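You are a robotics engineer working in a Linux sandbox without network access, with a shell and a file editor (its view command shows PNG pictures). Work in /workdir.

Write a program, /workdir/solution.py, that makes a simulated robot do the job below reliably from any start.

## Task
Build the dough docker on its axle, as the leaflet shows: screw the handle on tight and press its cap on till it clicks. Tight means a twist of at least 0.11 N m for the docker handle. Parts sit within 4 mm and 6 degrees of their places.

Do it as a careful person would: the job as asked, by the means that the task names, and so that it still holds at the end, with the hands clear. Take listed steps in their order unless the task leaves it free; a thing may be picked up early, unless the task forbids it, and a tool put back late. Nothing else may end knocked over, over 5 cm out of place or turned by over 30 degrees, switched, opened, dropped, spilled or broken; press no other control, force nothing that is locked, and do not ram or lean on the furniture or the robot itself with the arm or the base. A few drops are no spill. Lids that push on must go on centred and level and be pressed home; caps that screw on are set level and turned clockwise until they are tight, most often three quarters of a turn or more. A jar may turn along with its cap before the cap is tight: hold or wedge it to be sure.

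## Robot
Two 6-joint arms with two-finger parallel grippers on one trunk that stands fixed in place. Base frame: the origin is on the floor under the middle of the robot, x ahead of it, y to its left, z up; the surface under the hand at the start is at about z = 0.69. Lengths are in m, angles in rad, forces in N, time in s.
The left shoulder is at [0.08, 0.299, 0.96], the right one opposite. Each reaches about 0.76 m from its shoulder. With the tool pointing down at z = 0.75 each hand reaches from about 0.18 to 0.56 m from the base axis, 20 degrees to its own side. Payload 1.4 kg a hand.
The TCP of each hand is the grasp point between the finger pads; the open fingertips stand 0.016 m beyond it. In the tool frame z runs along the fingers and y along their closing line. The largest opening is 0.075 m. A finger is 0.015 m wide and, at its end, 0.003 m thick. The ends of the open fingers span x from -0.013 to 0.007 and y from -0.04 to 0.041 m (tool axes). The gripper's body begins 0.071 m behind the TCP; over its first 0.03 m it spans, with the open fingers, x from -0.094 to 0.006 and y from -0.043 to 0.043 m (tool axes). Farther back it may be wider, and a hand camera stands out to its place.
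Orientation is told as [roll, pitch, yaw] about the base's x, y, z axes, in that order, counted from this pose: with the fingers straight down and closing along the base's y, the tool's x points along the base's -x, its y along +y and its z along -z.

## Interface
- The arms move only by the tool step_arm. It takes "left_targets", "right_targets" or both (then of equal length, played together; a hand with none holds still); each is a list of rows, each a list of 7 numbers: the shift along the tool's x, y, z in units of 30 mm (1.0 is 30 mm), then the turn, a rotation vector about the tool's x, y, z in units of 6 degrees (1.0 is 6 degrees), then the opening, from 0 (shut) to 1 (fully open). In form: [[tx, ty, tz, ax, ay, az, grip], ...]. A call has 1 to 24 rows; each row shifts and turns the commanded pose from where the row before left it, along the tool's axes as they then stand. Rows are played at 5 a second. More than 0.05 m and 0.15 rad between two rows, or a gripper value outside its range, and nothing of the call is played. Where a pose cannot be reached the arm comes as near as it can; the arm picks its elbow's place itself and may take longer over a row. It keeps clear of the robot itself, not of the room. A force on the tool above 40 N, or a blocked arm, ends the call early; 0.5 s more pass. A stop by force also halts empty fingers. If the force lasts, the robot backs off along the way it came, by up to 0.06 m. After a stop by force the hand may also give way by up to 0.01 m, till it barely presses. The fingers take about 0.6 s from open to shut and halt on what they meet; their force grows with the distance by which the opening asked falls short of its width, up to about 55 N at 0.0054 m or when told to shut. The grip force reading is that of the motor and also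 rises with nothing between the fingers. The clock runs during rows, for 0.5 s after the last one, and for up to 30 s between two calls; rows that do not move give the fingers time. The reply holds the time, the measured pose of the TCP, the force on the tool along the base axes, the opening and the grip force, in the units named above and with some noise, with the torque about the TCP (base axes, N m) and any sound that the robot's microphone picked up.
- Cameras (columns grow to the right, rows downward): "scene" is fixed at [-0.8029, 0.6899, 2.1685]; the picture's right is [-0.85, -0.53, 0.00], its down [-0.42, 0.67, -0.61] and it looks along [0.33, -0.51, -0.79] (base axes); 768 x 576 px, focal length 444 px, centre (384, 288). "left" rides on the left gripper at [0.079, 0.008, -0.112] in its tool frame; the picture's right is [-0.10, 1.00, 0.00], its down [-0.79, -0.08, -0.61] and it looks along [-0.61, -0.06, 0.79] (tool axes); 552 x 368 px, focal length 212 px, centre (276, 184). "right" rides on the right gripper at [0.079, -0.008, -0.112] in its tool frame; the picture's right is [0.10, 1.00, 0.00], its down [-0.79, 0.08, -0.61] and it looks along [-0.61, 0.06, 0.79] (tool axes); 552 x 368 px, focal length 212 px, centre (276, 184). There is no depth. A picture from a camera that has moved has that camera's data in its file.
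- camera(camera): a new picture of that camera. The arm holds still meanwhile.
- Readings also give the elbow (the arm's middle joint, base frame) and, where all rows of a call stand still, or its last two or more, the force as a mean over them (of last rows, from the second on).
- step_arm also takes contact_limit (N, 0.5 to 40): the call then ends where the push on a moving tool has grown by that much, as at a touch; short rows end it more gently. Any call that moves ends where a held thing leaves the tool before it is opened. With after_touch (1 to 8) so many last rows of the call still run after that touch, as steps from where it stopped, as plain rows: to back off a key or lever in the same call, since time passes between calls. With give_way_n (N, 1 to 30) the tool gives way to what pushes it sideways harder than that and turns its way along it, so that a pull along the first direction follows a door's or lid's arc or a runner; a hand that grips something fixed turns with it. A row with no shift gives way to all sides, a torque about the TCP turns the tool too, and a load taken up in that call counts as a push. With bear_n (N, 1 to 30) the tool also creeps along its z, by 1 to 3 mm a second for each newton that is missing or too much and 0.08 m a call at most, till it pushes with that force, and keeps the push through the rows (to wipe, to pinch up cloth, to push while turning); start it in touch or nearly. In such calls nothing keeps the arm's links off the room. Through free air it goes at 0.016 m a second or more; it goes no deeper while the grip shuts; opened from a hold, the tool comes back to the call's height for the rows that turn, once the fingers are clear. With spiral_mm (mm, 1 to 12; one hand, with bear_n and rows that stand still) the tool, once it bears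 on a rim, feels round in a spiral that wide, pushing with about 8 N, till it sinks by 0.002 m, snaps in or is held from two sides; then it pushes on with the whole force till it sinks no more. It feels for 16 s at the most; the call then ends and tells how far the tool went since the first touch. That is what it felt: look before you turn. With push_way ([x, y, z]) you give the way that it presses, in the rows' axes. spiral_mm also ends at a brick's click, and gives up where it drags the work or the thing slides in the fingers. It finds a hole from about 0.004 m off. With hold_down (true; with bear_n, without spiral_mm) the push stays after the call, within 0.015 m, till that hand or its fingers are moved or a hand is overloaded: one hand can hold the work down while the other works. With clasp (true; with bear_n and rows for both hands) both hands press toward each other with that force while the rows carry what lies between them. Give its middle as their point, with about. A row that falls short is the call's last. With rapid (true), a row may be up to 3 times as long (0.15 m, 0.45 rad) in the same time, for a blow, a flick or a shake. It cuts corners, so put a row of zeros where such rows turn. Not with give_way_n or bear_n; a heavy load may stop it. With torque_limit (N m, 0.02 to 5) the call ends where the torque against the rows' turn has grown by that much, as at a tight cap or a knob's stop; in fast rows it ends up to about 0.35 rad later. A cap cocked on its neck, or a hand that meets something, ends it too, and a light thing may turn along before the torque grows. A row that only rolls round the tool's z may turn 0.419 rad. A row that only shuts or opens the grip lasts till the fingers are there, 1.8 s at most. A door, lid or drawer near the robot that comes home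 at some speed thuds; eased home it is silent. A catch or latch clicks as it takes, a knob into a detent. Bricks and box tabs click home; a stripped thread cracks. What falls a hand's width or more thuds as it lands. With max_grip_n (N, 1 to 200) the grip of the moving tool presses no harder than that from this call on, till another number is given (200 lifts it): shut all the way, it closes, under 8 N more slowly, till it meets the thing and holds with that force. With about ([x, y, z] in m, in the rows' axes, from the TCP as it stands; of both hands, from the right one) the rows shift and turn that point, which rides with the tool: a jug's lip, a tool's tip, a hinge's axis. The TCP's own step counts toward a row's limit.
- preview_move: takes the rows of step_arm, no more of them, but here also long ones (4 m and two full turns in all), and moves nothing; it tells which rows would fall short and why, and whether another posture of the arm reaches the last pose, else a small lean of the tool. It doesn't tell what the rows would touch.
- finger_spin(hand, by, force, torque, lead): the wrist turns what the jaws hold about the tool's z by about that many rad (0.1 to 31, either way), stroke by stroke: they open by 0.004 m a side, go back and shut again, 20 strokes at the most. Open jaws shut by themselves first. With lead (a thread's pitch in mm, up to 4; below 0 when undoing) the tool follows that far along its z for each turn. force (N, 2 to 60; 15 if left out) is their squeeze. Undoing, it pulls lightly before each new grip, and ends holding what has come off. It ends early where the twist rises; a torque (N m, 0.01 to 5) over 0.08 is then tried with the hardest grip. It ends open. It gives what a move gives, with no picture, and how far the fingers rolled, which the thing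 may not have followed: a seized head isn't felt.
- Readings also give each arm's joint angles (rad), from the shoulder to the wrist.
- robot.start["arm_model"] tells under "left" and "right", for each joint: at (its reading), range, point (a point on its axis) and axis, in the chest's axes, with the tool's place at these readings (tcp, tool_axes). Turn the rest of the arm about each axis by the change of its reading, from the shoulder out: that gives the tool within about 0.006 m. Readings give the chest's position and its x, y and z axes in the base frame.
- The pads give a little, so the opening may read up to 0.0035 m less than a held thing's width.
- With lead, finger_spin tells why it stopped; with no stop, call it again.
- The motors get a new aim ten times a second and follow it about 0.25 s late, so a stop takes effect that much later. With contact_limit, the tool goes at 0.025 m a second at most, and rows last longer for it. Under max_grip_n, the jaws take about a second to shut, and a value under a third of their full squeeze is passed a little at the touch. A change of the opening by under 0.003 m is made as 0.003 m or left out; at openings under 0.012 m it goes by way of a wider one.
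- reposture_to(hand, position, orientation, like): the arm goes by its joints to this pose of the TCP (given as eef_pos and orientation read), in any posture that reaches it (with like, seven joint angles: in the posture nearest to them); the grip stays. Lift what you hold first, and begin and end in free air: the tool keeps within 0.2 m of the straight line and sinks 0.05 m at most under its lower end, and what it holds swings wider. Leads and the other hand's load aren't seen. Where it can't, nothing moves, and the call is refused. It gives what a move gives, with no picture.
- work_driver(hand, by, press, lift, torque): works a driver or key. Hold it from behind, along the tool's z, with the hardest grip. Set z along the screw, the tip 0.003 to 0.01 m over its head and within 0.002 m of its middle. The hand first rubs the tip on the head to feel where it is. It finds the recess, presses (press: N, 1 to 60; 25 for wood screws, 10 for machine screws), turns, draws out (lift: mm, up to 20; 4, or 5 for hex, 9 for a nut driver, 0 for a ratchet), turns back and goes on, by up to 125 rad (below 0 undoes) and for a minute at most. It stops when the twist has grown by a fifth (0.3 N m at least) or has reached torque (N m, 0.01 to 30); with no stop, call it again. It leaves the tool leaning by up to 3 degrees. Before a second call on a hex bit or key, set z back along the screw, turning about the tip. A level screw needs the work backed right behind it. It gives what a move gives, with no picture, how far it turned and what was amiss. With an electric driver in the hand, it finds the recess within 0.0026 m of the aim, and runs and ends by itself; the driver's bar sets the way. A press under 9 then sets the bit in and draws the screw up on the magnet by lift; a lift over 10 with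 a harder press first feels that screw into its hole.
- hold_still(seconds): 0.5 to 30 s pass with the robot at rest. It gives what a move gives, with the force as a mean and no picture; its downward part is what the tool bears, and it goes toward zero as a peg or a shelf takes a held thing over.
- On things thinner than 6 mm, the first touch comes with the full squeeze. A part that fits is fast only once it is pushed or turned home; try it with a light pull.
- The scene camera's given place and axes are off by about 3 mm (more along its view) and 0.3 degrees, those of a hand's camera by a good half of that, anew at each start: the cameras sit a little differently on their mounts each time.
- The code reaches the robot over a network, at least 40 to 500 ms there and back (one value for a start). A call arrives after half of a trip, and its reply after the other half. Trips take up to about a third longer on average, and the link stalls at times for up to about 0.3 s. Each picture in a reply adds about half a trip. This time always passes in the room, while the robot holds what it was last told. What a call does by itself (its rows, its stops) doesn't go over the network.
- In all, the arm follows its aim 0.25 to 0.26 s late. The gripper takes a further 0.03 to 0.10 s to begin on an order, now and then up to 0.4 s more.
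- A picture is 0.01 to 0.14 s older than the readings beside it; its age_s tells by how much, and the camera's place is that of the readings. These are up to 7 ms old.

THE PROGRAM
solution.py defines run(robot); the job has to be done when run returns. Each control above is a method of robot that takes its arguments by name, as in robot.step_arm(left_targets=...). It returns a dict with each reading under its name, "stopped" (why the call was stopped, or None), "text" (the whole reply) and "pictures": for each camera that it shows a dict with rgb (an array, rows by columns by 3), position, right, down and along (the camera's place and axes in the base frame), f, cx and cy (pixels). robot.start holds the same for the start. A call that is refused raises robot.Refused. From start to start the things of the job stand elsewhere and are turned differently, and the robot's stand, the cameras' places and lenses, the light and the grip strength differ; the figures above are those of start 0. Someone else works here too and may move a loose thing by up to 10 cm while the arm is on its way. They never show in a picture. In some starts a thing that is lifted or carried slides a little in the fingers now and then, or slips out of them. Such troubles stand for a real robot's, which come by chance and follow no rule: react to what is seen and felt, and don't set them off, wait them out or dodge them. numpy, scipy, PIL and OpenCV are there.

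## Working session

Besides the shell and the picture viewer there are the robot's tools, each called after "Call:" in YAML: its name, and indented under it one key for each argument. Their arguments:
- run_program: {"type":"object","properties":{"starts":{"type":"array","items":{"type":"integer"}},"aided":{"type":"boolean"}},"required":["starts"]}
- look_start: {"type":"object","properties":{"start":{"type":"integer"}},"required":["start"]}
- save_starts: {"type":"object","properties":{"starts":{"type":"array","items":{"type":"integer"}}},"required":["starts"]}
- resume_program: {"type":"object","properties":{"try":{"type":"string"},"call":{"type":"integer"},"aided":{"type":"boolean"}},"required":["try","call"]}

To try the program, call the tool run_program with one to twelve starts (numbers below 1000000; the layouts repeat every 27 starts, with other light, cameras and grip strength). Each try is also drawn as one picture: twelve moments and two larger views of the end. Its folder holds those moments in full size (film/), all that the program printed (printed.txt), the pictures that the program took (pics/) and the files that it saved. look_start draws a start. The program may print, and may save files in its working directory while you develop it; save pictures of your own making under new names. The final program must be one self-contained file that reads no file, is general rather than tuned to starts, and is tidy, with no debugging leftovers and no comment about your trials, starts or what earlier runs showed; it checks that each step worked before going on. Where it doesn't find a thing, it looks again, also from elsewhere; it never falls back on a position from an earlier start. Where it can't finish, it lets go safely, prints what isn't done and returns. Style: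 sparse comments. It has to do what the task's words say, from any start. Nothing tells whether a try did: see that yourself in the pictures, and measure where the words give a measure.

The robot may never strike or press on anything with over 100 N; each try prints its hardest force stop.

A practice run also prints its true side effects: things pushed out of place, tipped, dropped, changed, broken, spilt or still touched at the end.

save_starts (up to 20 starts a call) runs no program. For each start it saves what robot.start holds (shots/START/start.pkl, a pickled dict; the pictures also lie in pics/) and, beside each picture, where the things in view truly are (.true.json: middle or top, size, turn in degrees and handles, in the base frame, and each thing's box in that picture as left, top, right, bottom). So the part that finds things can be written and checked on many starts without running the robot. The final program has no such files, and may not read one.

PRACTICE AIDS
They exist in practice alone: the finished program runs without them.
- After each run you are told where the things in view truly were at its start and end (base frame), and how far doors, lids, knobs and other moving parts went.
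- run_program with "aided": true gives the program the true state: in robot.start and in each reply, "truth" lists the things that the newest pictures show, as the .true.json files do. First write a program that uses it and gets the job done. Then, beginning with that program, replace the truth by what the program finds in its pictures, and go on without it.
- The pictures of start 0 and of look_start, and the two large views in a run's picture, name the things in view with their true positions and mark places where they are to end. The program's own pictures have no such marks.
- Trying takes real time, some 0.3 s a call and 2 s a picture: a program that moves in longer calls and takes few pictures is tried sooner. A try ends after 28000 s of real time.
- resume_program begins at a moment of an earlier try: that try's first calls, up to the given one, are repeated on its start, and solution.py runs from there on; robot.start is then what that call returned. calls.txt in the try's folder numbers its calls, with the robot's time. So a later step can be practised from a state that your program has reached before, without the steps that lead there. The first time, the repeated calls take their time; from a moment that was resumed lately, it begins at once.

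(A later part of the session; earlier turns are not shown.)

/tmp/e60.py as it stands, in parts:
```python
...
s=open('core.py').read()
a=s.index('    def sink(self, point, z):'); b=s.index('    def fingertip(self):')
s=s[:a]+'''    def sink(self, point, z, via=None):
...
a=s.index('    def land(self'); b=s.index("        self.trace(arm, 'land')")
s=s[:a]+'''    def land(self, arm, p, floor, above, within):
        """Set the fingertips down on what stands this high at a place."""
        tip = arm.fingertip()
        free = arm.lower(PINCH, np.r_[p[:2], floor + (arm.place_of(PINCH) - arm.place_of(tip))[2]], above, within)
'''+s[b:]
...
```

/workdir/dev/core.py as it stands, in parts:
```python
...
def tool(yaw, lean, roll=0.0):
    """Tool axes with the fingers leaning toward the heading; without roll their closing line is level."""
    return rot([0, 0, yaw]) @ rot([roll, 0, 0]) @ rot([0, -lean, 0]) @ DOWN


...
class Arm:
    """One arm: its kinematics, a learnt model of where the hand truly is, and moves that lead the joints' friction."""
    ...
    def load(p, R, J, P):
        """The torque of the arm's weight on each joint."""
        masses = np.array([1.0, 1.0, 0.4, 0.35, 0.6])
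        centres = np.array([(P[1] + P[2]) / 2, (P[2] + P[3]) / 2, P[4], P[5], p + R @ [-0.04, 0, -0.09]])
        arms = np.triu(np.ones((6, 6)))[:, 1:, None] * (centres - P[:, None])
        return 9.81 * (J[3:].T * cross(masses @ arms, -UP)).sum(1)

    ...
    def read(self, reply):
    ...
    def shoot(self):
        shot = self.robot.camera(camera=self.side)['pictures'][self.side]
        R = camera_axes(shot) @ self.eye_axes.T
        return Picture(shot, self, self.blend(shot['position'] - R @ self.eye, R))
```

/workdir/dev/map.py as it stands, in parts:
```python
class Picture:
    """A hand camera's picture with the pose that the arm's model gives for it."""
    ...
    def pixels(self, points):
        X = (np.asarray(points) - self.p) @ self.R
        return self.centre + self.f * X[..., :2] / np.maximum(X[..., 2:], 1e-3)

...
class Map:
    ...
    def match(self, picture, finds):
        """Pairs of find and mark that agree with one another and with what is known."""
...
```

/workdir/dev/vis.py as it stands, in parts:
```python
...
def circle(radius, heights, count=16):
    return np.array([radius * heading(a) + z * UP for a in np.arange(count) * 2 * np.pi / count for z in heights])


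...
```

```bash
cd /workdir; cat dev/map.py | head -120; cat > /tmp/t52.py <<'E'
import re,glob,sys,numpy as np
def arr(s): return np.array([float(x) for x in s.split()])
for b in sys.argv[1:]:
  for d in sorted(glob.glob('/workdir/runs/%s_*'%b)):
    out=[];kind=None;n=0;held=[]
    for l in open(d+'/notes.txt'):
        m=re.match(r"\[\d+\] plan (\w+) .*\('(\w+)', (\S+), (\S+)\)",l)
        if m: kind,side,lean=m.group(1),m.group(2),float(m.group(4)); n=0; continue
        if kind!='wheel' or side!='left' or lean<0.25: continue
        m=re.match(r"\[\d+\] seen \[(.*)\] (\S+)",l)
        if m:
            n+=1
            if n>1: a=arr(m.group(1)); out.append('%.1f/%.1f'%(a[0],float(m.group(2))))
        m=re.match(r"\[\d+\] shut (wheel )?(\S+)",l)
        if m: out.append('|' if abs(float(m.group(2))-0.0328)<0.002 else 'BAD|')
    print(d[-11:],' '.join(out))
E
python3 /tmp/t52.py 025 027 028 029 030
```

```text
class Picture:
    """A hand camera's picture with the pose that the arm's model gives for it."""

    FINGER = np.array([[.0045, 0, .017], [-.002, 0, .017], [.0045, .003, .017], [.005, .011, -.012], [.005, 0, -.012],
                       [-.016, 0, -.008], [-.016, .011, -.008], [.005, .028, -.034], [.005, 0, -.06],
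                       [-.012, .038, -.06], [-.06, 0, -.06], [.005, .02, -.06]])

    def __init__(self, shot, arm, q):
        self.rgb = shot['rgb'].astype(np.float32)
        self.f, self.centre = shot['f'], np.array([shot['cx'], shot['cy']]) - 0.5
        self.arm, self.q, self.play = arm, q, arm.play.copy()
        self.seen, self.settled = [], False
        self.place()
        self.free = self.unmasked(arm.width)

    @cached_property
    def edges(self):
        light = np.log(self.rgb + 8)
        return np.tanh((light - smooth(light, self.free, 2.5)) / 0.15) * self.free[..., None]

    @cached_property
    def slopes(self):
        fields = np.dstack([np.log(self.rgb + 8).mean(2), 2 * warmth(self.rgb)])
        return np.dstack(np.gradient(cv2.GaussianBlur(fields, (0, 0), 0.6), axis=(1, 0)))

    def forget(self):
        self.rgb = self.edges = self.slopes = self.free = None

    def place(self):
        self.tcp, self.tool, self.J, self.p, self.R, self.terms = self.arm.model(self.q, self.play)

    def unmasked(self, width):
        mask = np.zeros(self.rgb.shape[:2], np.uint8)
        for sign in (-1, 1):
            uv = self.pixels(self.tcp + ((self.FINGER + [0, width / 2, 0]) * [1, sign, 1]) @ self.tool.T)
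            for part in (uv[:7], uv[3:]):
                cv2.fillConvexPoly(mask, cv2.convexHull(np.round(part).astype(np.int32)), 1)
        mask[255:, 105:460] = 1
        return cv2.dilate(mask, np.ones((7, 7), np.uint8)) == 0

    def hide(self, points):
        if ((points - self.p) @ self.R[:, 2]).min() > 0.01:
            hull = cv2.convexHull(np.round(np.clip(self.pixels(points), -9999, 9999)).astype(np.int32))
            self.free = cv2.fillConvexPoly(self.free.astype(np.uint8), hull, 0) > 0

    def pixels(self, points):
        X = (np.asarray(points) - self.p) @ self.R
        return self.centre + self.f * X[..., :2] / np.maximum(X[..., 2:], 1e-3)

    def rays(self, uv):
        uv = (np.asarray(uv, float) - self.centre) / self.f
        return np.concatenate([uv, np.ones_like(uv[..., :1])], -1) @ self.R.T

    def hit(self, uv, z):
        d = self.rays(uv)
        return self.p + d * ((z - self.p[2]) / d[..., 2:])

    def shows(self, points):
        u, v = np.moveaxis(np.round(self.pixels(points)).astype(int), -1, 0)
        height, width = self.free.shape
        inside = (u >= 0) & (u < width) & (v >= 0) & (v < height)
        return inside & self.free[v % height, u % width]

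    def warmth_at(self, points):
        u, v = np.moveaxis(np.round(self.pixels(points)).astype(int), -1, 0)
        height, width = self.free.shape
        return warmth(self.rgb[v % height, u % width])


class Mark:
    """A thing's place in the map."""

    def __init__(self, kind, p, spread):
        self.kind, self.p = kind, np.array(p, float)
        self.prior, self.spread = self.p.copy(), np.array(spread, float)
        self.here, self.up, self.spin, self.hits, self.failures = True, np.eye(3), 0.0, 0, 0


class Touch:
    """A point of the tool that bears on something of known height."""

    def __init__(self, arm, point, z):
        self.arm, self.q, self.play, self.point, self.z = arm, arm.q, arm.play.copy(), point, z

    def excess(self):
        """How much too high the arm's model has the point, and how that changes with its terms."""
        p, R, *_, terms = self.arm.model(self.q, self.play)
        return (p + R @ self.point)[2] - self.z, np.r_[UP, cross(R @ self.point, UP)] @ terms[:, :-6]


class Map:
    """Fits both arms' error terms and all marks to every picture and touch so far."""

    JITTER = 0.0012

    def __init__(self, arms):
        self.arms, self.marks, self.pictures, self.touches = arms, [], [], []
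        self.cover = np.eye(2 * Arm.TERMS)

    def add(self, kind, p, spread=(0.05, 0.05, 2e-4)):
        mark = Mark(kind, p, spread)
        mark.column = len(self.cover)
        self.marks.append(mark)
        self.cover = np.pad(self.cover, (0, 3))
        self.cover[-3:, -3:] = np.diag(mark.spread ** 2)
        return mark

    def of(self, kind):
        return [m for m in self.marks if m.kind == kind and m.here]

    def record(self, picture, mark, find):
        picture.seen.append((mark, find.uv, 0.6 if mark.kind in SOLIDS else 0.1 + 0.55 * find.misfit))
        mark.hits += 1
        if mark.kind in PERIODS:
            mark.spin = find.spin

    def keep(self, picture):
        self.pictures.append(picture)
025_start35 2.8/-1.8 | 2.9/-1.2 | 2.2/-1.4 | 0.7/-0.6 BAD| 1.0/-0.8 | 1.2/-0.5 | 0.7/-0.3 |
025_start37 2.1/-0.6 | 1.8/-0.6 | 2.2/-0.9 | 1.8/-0.6 | 0.6/-0.2 | 2.1/-0.9 | 1.8/-0.8 | 2.0/-0.4 | 1.5/-0.9 | 1.2/-0.5 | 0.9/-0.5 | 1.4/-0.1 | 2.6/-1.4 | 2.2/-1.0 | 2.2/-1.0 | 1.5/-0.9 | 1.2/-0.8 | 1.3/-0.5 |
025_start39 1.4/-0.1 | 0.3/0.2 | 4.1/4.4 2.5/4.3 -1.4/-0.5 | 1.2/0.1 | 0.1/-0.5 | 0.2/0.0 | 0.0/0.5 | 0.9/4.8 1.9/4.5 0.5/4.6 0.5/4.4 -0.9/-1.4 | -1.0/0.0 |
025_start44 1.6/-0.7 | 2.3/-1.1 | 1.7/4.3 1.1/-0.9 | 2.6/-1.2 | 2.7/-1.0 | 2.3/-1.0 | 2.0/-0.5 |
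025_start46 1.6/-0.9 | 1.8/-0.6 | 2.9/4.6 2.4/-1.0 | 1.5/-0.3 | 0.8/-0.5 | 1.9/-0.7 | 1.1/-0.4 |
025_start47 3.1/-0.8 | 2.7/-0.5 | 2.2/-0.5 | 3.0/-1.0 | 2.6/-0.1 | 2.9/-0.7 | 3.1/-1.3 |
025_start48 1.2/4.0 0.4/1.4 | 2.2/-0.9 | 2.5/-1.2 | 2.5/-0.9 | 1.7/-1.3 | 1.7/-0.4 | 2.9/-1.3 |
025_start49 2.5/-0.8 | 1.8/-1.0 | 3.0/-1.4 | 2.8/-0.6 | 3.1/-1.3 | 2.8/-0.7 | 3.0/-1.4 |
025_start50 0.7/-0.4 | 0.1/-0.2 | 1.3/-1.1 | -0.3/-0.7 | 0.4/-0.8 | 0.4/-1.2 | 0.3/-0.8 |
025_start51 1.1/-0.7 | 1.2/-0.5 | 1.5/-0.7 | 1.2/-0.7 | 2.6/4.5 1.5/-0.2 | 0.9/-0.7 | 2.1/-0.9 |
025_start52 1.6/-1.5 | 3.8/-0.9 1.5/-1.2 | 2.6/-0.6 | 2.3/-0.7 | 4.6/3.6 6.7/4.0 2.0/-0.6 | 0.2/0.4 | 5.6/3.9 6.1/4.1 0.9/-0.4 | 2.5/-1.3 |
025_start53 3.0/-1.2 | 2.8/-1.4 | 1.8/-1.0 | 2.3/-0.9 | 2.0/-0.7 | 2.5/-1.6 |
027_start32 1.5/-0.8 | 0.9/-0.6 | 1.5/-0.6 | 1.6/-1.1 | 0.7/-0.6 | 0.6/-0.5 | 1.2/-0.6 |
027_start35 -0.3/1.4 BAD| 2.7/-0.9 | -0.6/0.8 | -0.5/1.6 | 1.6/-0.9 | 0.9/-0.7 | -1.2/1.6 -1.2/1.0 | -1.0/1.8 -0.9/1.6 BAD| 1.3/-0.2 |
027_start37 1.3/-0.7 | 0.2/0.0 | 3.0/-1.9 | 3.0/-1.4 | 1.9/-1.3 | 1.7/-1.2 | 2.0/-0.9 |
027_start39 -1.5/-1.0 | -2.5/-0.8 | -2.3/-0.9 | -1.4/-1.1 | -2.4/-0.4 | -0.7/-0.7 |
027_start44 1.7/-0.8 | -0.8/1.8 -0.6/1.6 | -1.2/2.1 -1.0/2.1 | 1.6/-0.5 | 2.7/-1.4 | 2.1/-0.9 | -1.6/1.9 -1.9/1.7 | -1.3/1.8 -1.2/1.8 |
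027_start46 1.2/-0.7 | 1.0/-0.5 | -0.3/1.4 | -2.3/1.3 | -2.2/1.1 | -2.3/1.6 -2.1/1.6 | -1.1/2.0 -1.4/2.0 |
027_start47 -1.3/1.2 BAD| 2.5/-0.8 | 3.0/-0.8 | -0.9/1.8 -1.1/1.7 BAD| 0.8/1.5 | 0.2/0.4 | -1.9/1.5 BAD| -1.3/1.7 -1.5/1.3 BAD| 2.3/-0.4 | 0.2/0.7 | 2.8/-0.5 | -1.3/1.5 BAD| -0.9/1.8 -0.8/1.6 |
027_start48 1.0/0.3 | -3.5/0.7 BAD| 1.8/-1.2 | -3.9/0.5 -0.9/1.6 BAD| -0.9/1.9 -3.0/1.1 | 2.8/-1.1 | 0.2/0.9 BAD| -1.4/1.1 BAD| 0.2/0.2 | 2.3/-1.5 | 3.3/-1.6 |
027_start49 0.2/1.0 | 1.5/-0.5 | -0.1/1.1 | -1.1/1.4 | 1.6/1.4 | -1.4/1.4 | -1.4/1.0 BAD| 3.2/-1.1 |
027_start51 0.7/-1.3 | 0.1/-1.1 | 0.3/-1.1 | 0.4/-1.1 | -0.3/0.0 | -0.0/-0.4 | -0.1/-0.2 |
027_start52 1.7/-1.5 | 1.7/-1.5 | 1.6/-0.6 | 2.8/-0.6 | 2.3/-1.9 | 3.4/-0.1 | 1.5/0.1 |
027_start53 2.6/-1.1 | 3.1/-1.7 | 1.5/-0.7 | 2.2/-1.2 | 1.8/-0.8 | 3.5/-2.4 2.3/-2.3 | 1.7/-0.6 |
028_start12 2.0/-1.3 | 0.8/-1.0 | 1.8/-1.4 | 1.1/-0.8 | 1.3/-1.1 | 2.4/-1.2 |
028_start19 -0.6/-1.0 | -0.3/-0.3 | 1.0/-0.3 | 0.5/-0.1 | 1.2/-0.3 | 1.2/-0.8 | 1.6/-0.9 |
028_start20 3.7/-1.0 3.2/-0.7 | 3.4/-0.9 | 2.8/-0.6 | 4.3/-1.0 4.1/-1.3 | 3.4/-0.6 | 3.6/-0.7 3.5/-0.2 |
028_start35 2.9/-1.7 | 3.4/-1.4 | 2.3/-1.5 | 2.9/-0.9 | 2.0/-0.4 | 3.1/-0.6 | 3.5/-0.9 3.4/-0.8 |
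028_start39 2.4/0.6 | 1.3/0.4 | 0.5/-0.3 | 1.8/0.1 | 1.7/0.4 | 0.6/-0.3 |
028_start46 1.7/-0.9 | 1.2/-0.6 | 1.4/-0.6 | 1.9/-0.8 | 1.3/1.4 1.4/1.6 | 2.0/1.6 2.0/1.3 |
028_start47 3.6/-0.9 3.9/-1.1 | 1.4/1.3 1.1/0.8 | 4.3/-1.4 4.1/-1.3 | 4.0/-0.3 3.3/-0.4 | 4.3/-0.9 0.6/1.6 BAD| 3.5/0.1 | 1.7/-0.3 |
/028_start8 1.3/-1.5 | 1.5/-1.4 | -0.2/-1.2 | 1.6/-1.4 | 0.8/-1.1 | 0.8/-1.4 | 1.3/-1.8 |
029_start12 1.6/-0.5 | 2.5/-0.9 | 1.7/-0.9 | 1.2/-0.2 |
029_start19 1.2/0.8 1.5/0.5 | -0.2/-0.6 | -0.3/-0.1 | -0.6/0.3 | 0.7/0.7 2.0/1.0 |
029_start20 3.3/-0.5 | 2.9/-1.0 | 1.7/-0.0 | 2.1/-0.4 |
030_start12 2.7/-0.7 | 2.0/-0.9 |
030_start19 0.3/-0.3 | 1.6/0.1 | 2.4/-0.6 |
030_start20 1.9/1.7 2.0/1.4 BAD| 3.5/-1.0 | 2.8/-1.2 | -1.8/1.5 3.7/-1.2 |
030_start39 1.8/1.6 3.1/1.8 | 1.5/0.7 | 0.6/0.5 |
```

```bash
cd /workdir; cat > /tmp/t53.py <<'E'
import pickle,sys,re,glob,numpy as np,cv2
sys.path.insert(0,'/workdir'); import solution as S
class R: pass
tiles=[]
for run in ['025_start47','028_start20','025_start53','025_start49','025_start37','025_start46','025_start51','028_start8','025_start39','025_start50','028_start19','027_start51']:
    L=pickle.load(open('/workdir/runs/%s/log.pkl'%run,'rb')); r=R(); r.start=L[0][2]; arm=S.Arm(r,'left')
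    kind=None;ns=[]
    for l in open('/workdir/runs/%s/notes.txt'%run):
        m=re.match(r"\[\d+\] plan (\w+) .*\('(\w+)', (\S+), (\S+)\)",l)
        if m: kind,side=m.group(1),m.group(2)
        m=re.match(r"\[(\d+)\] seen \[(.*)\] (\S+)",l)
        if m and kind=='wheel' and side=='left' and float(m.group(3))<0: ns.append((int(m.group(1)),m.group(2).split()[0]))
    n,ah=ns[1]; arm.read(L[n-1][2]); c=L[n][2]['pictures']['left']
    r.camera=lambda camera:{'pictures':{camera:dict(c,rgb=cv2.imdecode(c['rgb'],1))}}
    p=arm.shoot(); im=p.rgb.astype(np.uint8)[:,:,::-1]; x0,y0,k=226,165,5
    t=cv2.resize(im[y0:y0+80,x0:x0+100],None,fx=k,fy=k,interpolation=cv2.INTER_CUBIC)
    for s in (-1,1):
        for f in S.Picture.FINGER[:3]:
            uv=p.pixels(p.tcp+p.tool@((f+[0,arm.width/2,0])*[1,s,1])); cv2.circle(t,tuple(np.round((uv-[x0,y0]+0.5)*k).astype(int)),2,(0,0,255),-1)
    cv2.putText(t,run+' '+ah,(4,16),0,0.55,(0,255,255),1); tiles.append(t)
cv2.imwrite('/tmp/v146.png',np.vstack([np.hstack(tiles[i:i+4]) for i in (0,4,8)]))
E
python3 /tmp/t53.py
```

```text
(no output)
```

View /tmp/v146.png

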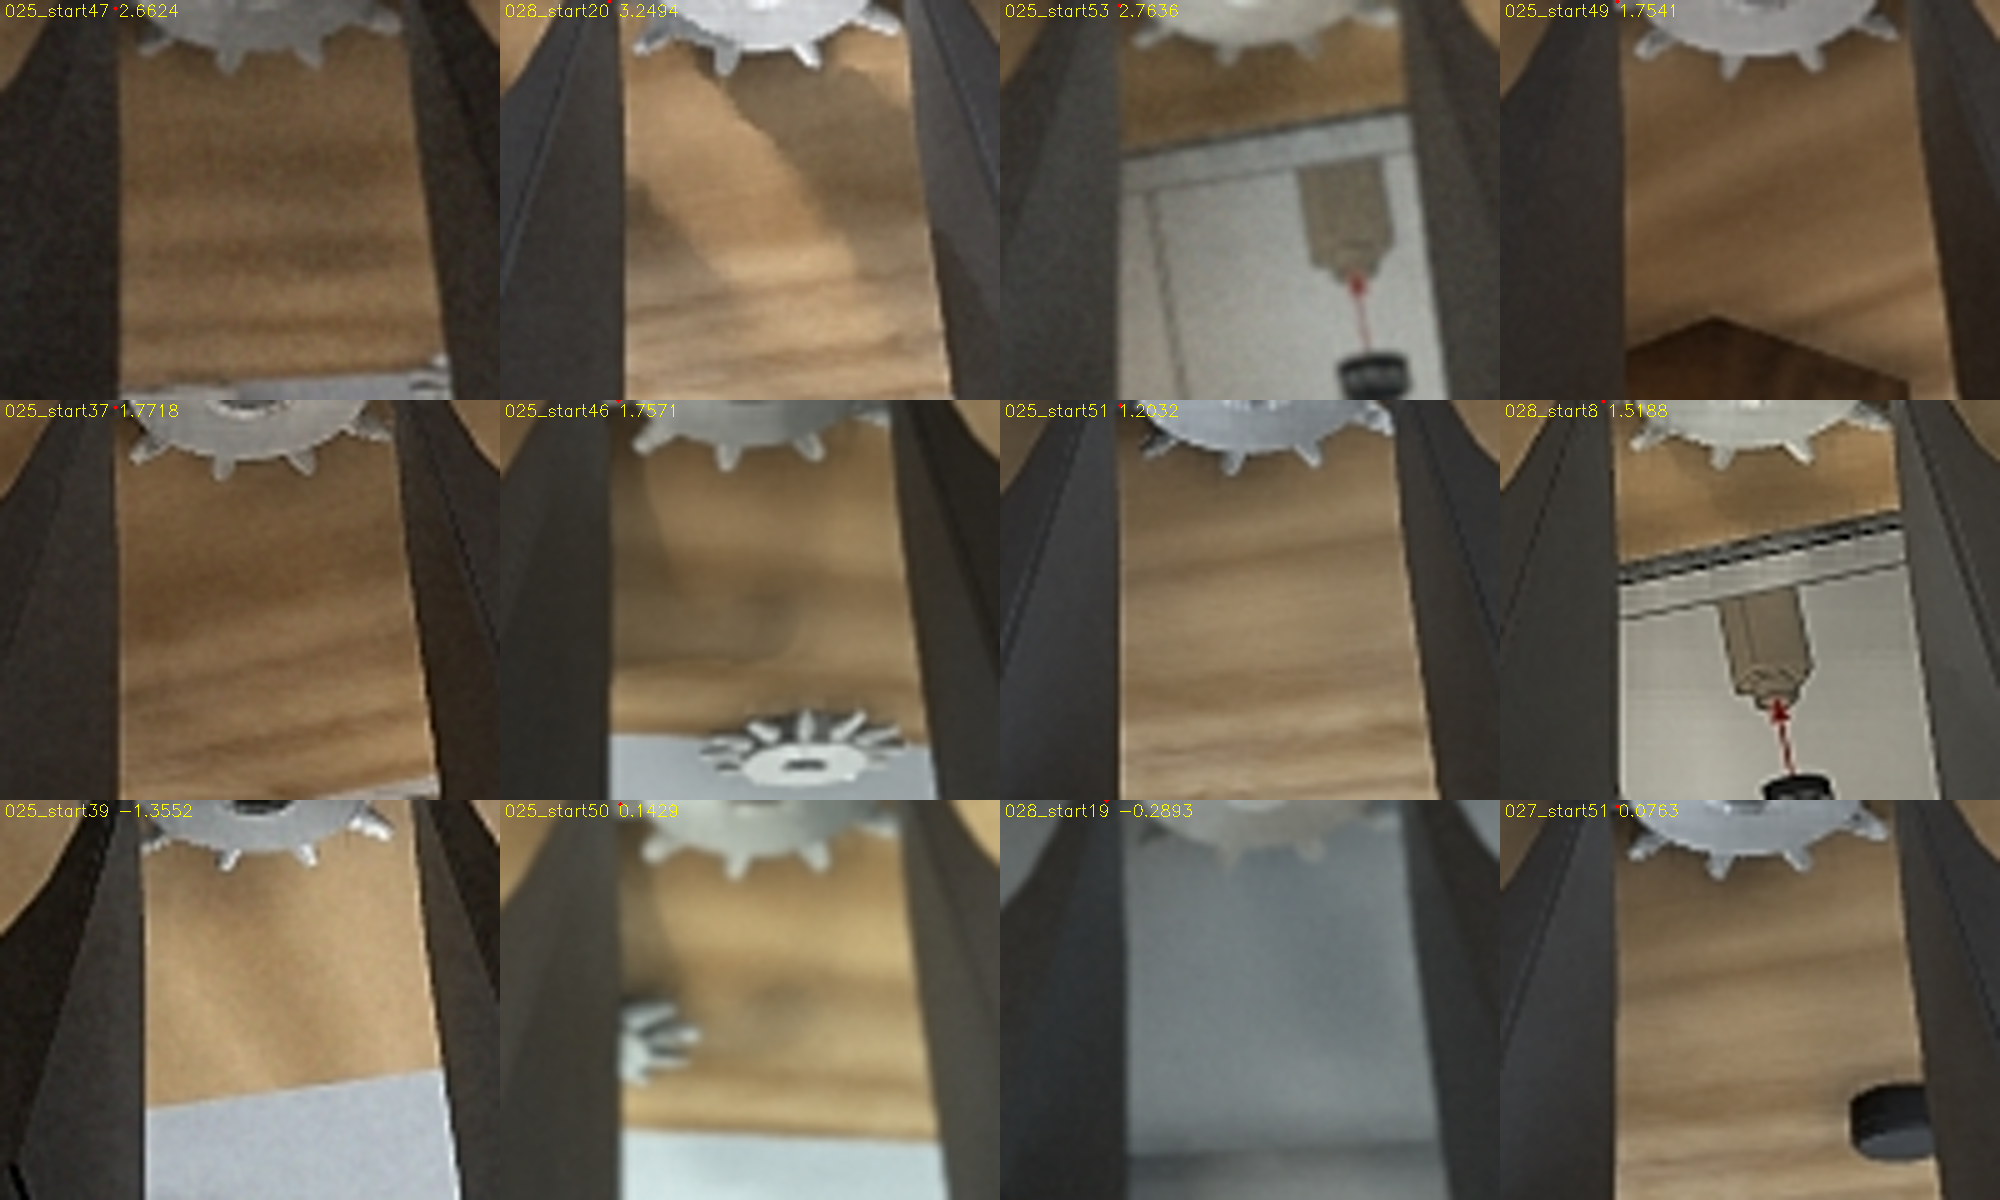

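```bash
cd /workdir; sed -i 's/x0,y0,k=226,165,5/x0,y0,k=226,128,5/; s/y0:y0+80/y0:y0+60/; s/v146/v147/' /tmp/t53.py; python3 /tmp/t53.py; sed -n 120,215p dev/map.py
```

```text
        self.pictures.append(picture)
        for old in self.pictures[-21:-20]:
            old.forget()
        self.adjust(3 if len(self.pictures) < 15 else 1)

    def feel(self, touch):
        """Take a touch in, unless it is far off; returns the height that the model still has too much there."""
        if abs(touch.excess()[0]) > 0.008:
            return 0.0
        self.touches.append(touch)
        self.adjust(2)
        return touch.excess()[0]

    def expect(self, picture, marks):
        """Pixels of the marks, their change with all unknowns, and the scatter from the joints' jitter."""
        P = np.array([m.p for m in marks])
        X = (P - picture.p) @ picture.R
        D = picture.f / X[:, 2, None, None] * (picture.R.T[:2] - X[:, :2, None] / X[:, 2, None, None] * picture.R[:, 2])
        by_twist = np.concatenate([-D, cross(D, (P - picture.tcp)[:, None])], 2).reshape(-1, 6)
        A = np.zeros((2 * len(marks), len(self.cover)))
        first = self.arms.index(picture.arm) * Arm.TERMS
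        A[:, first:first + Arm.TERMS] = by_twist @ picture.terms
        for i, mark in enumerate(marks):
            A[2 * i:2 * i + 2, mark.column:mark.column + 3] = D[i]
        jitter = self.JITTER * by_twist @ picture.J
        return picture.pixels(P).ravel(), A, jitter @ jitter.T

    def adjust(self, rounds=1):
        for _ in range(rounds):
            spread = np.concatenate([np.ones(2 * Arm.TERMS)] + [m.spread for m in self.marks])
            H = np.diag(spread ** -2.0)
            g = -np.concatenate([a.theta for a in self.arms] + [m.p - m.prior for m in self.marks]) / spread ** 2
            for picture in self.pictures:
                if not picture.seen:
                    continue
                picture.place()
                marks, uv, sigma = zip(*picture.seen)
                expected, A, jitter = self.expect(picture, marks)
                error, noise = np.ravel(uv) - expected, np.repeat(sigma, 2) ** 2
                rest = noise * np.linalg.solve(jitter + np.diag(noise), error)
                picture.error = error
                if picture.settled:
                    noise = noise * np.repeat(1 + (rest ** 2 / noise).reshape(-1, 2).sum(1) / 8, 2)
                picture.settled = True
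                weighted = np.linalg.solve(jitter + np.diag(noise), A).T
                H += weighted @ A
                g += weighted @ error
            for touch in self.touches:
                excess, row = touch.excess()
                terms = self.arms.index(touch.arm) * Arm.TERMS + np.arange(len(row))
                weighted = row / (0.0005 ** 2 + excess ** 2 / 16)
                H[np.ix_(terms, terms)] += np.outer(weighted, row)
                g[terms] -= weighted * excess
            self.cover = np.linalg.inv(H)
            step = self.cover @ g
            for i, arm in enumerate(self.arms):
                arm.theta = arm.theta + step[i * Arm.TERMS:(i + 1) * Arm.TERMS]
            for mark in self.marks:
                mark.p += step[mark.column:mark.column + 3]
        for picture in self.pictures[-20:]:
            picture.place()

    def match(self, picture, finds):
        """Pairs of find and mark that agree with one another and with what is known."""
        marks = [m for m in self.marks if m.here and (m.p - picture.p) @ picture.R[:, 2] > 0.03]
        if not marks or not finds:
            return {}
        expected, A, jitter = self.expect(picture, marks)
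        cover = A @ self.cover @ A.T + 4 * jitter + np.eye(len(A))
        uv = np.array([f.uv for f in finds])
        alike = np.array([[f.kind == m.kind for m in marks] for f in finds])
        index = np.arange(len(marks))

        def gaps(mean, cover, allowed):
            blocks = cover.reshape(len(marks), 2, len(marks), 2)[index, :, index]
            d = uv[:, None] - mean.reshape(-1, 2)
            return np.where(allowed, np.einsum('fmi,mij,fmj->fm', d, np.linalg.inv(blocks), d), np.inf)

        def grow(i, j):
            mean, C, allowed, pairs, score = expected, cover, alike.copy(), {}, 0.0
            gap = gaps(mean, C, allowed)
            while gap[i, j] < 25:
                pairs[i], score = marks[j], score + 30 - gap[i, j]
                allowed[i], allowed[:, j] = False, False
                two = slice(2 * j, 2 * j + 2)
                gain = C[:, two] @ np.linalg.inv(C[two, two])
                mean, C = mean + gain @ (uv[i] - mean[two]), C - gain @ C[two] + 1e-6 * np.eye(len(C))
                gap = gaps(mean, C, allowed)
                i, j = np.unravel_index(gap.argmin(), gap.shape)
            return score, pairs

        first = gaps(expected, cover, alike)
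        seeds = [np.unravel_index(k, first.shape) for k in np.argsort(first, axis=None)[:12]]
        return max((grow(i, j) for i, j in seeds), key=lambda result: result[0])[1]
```

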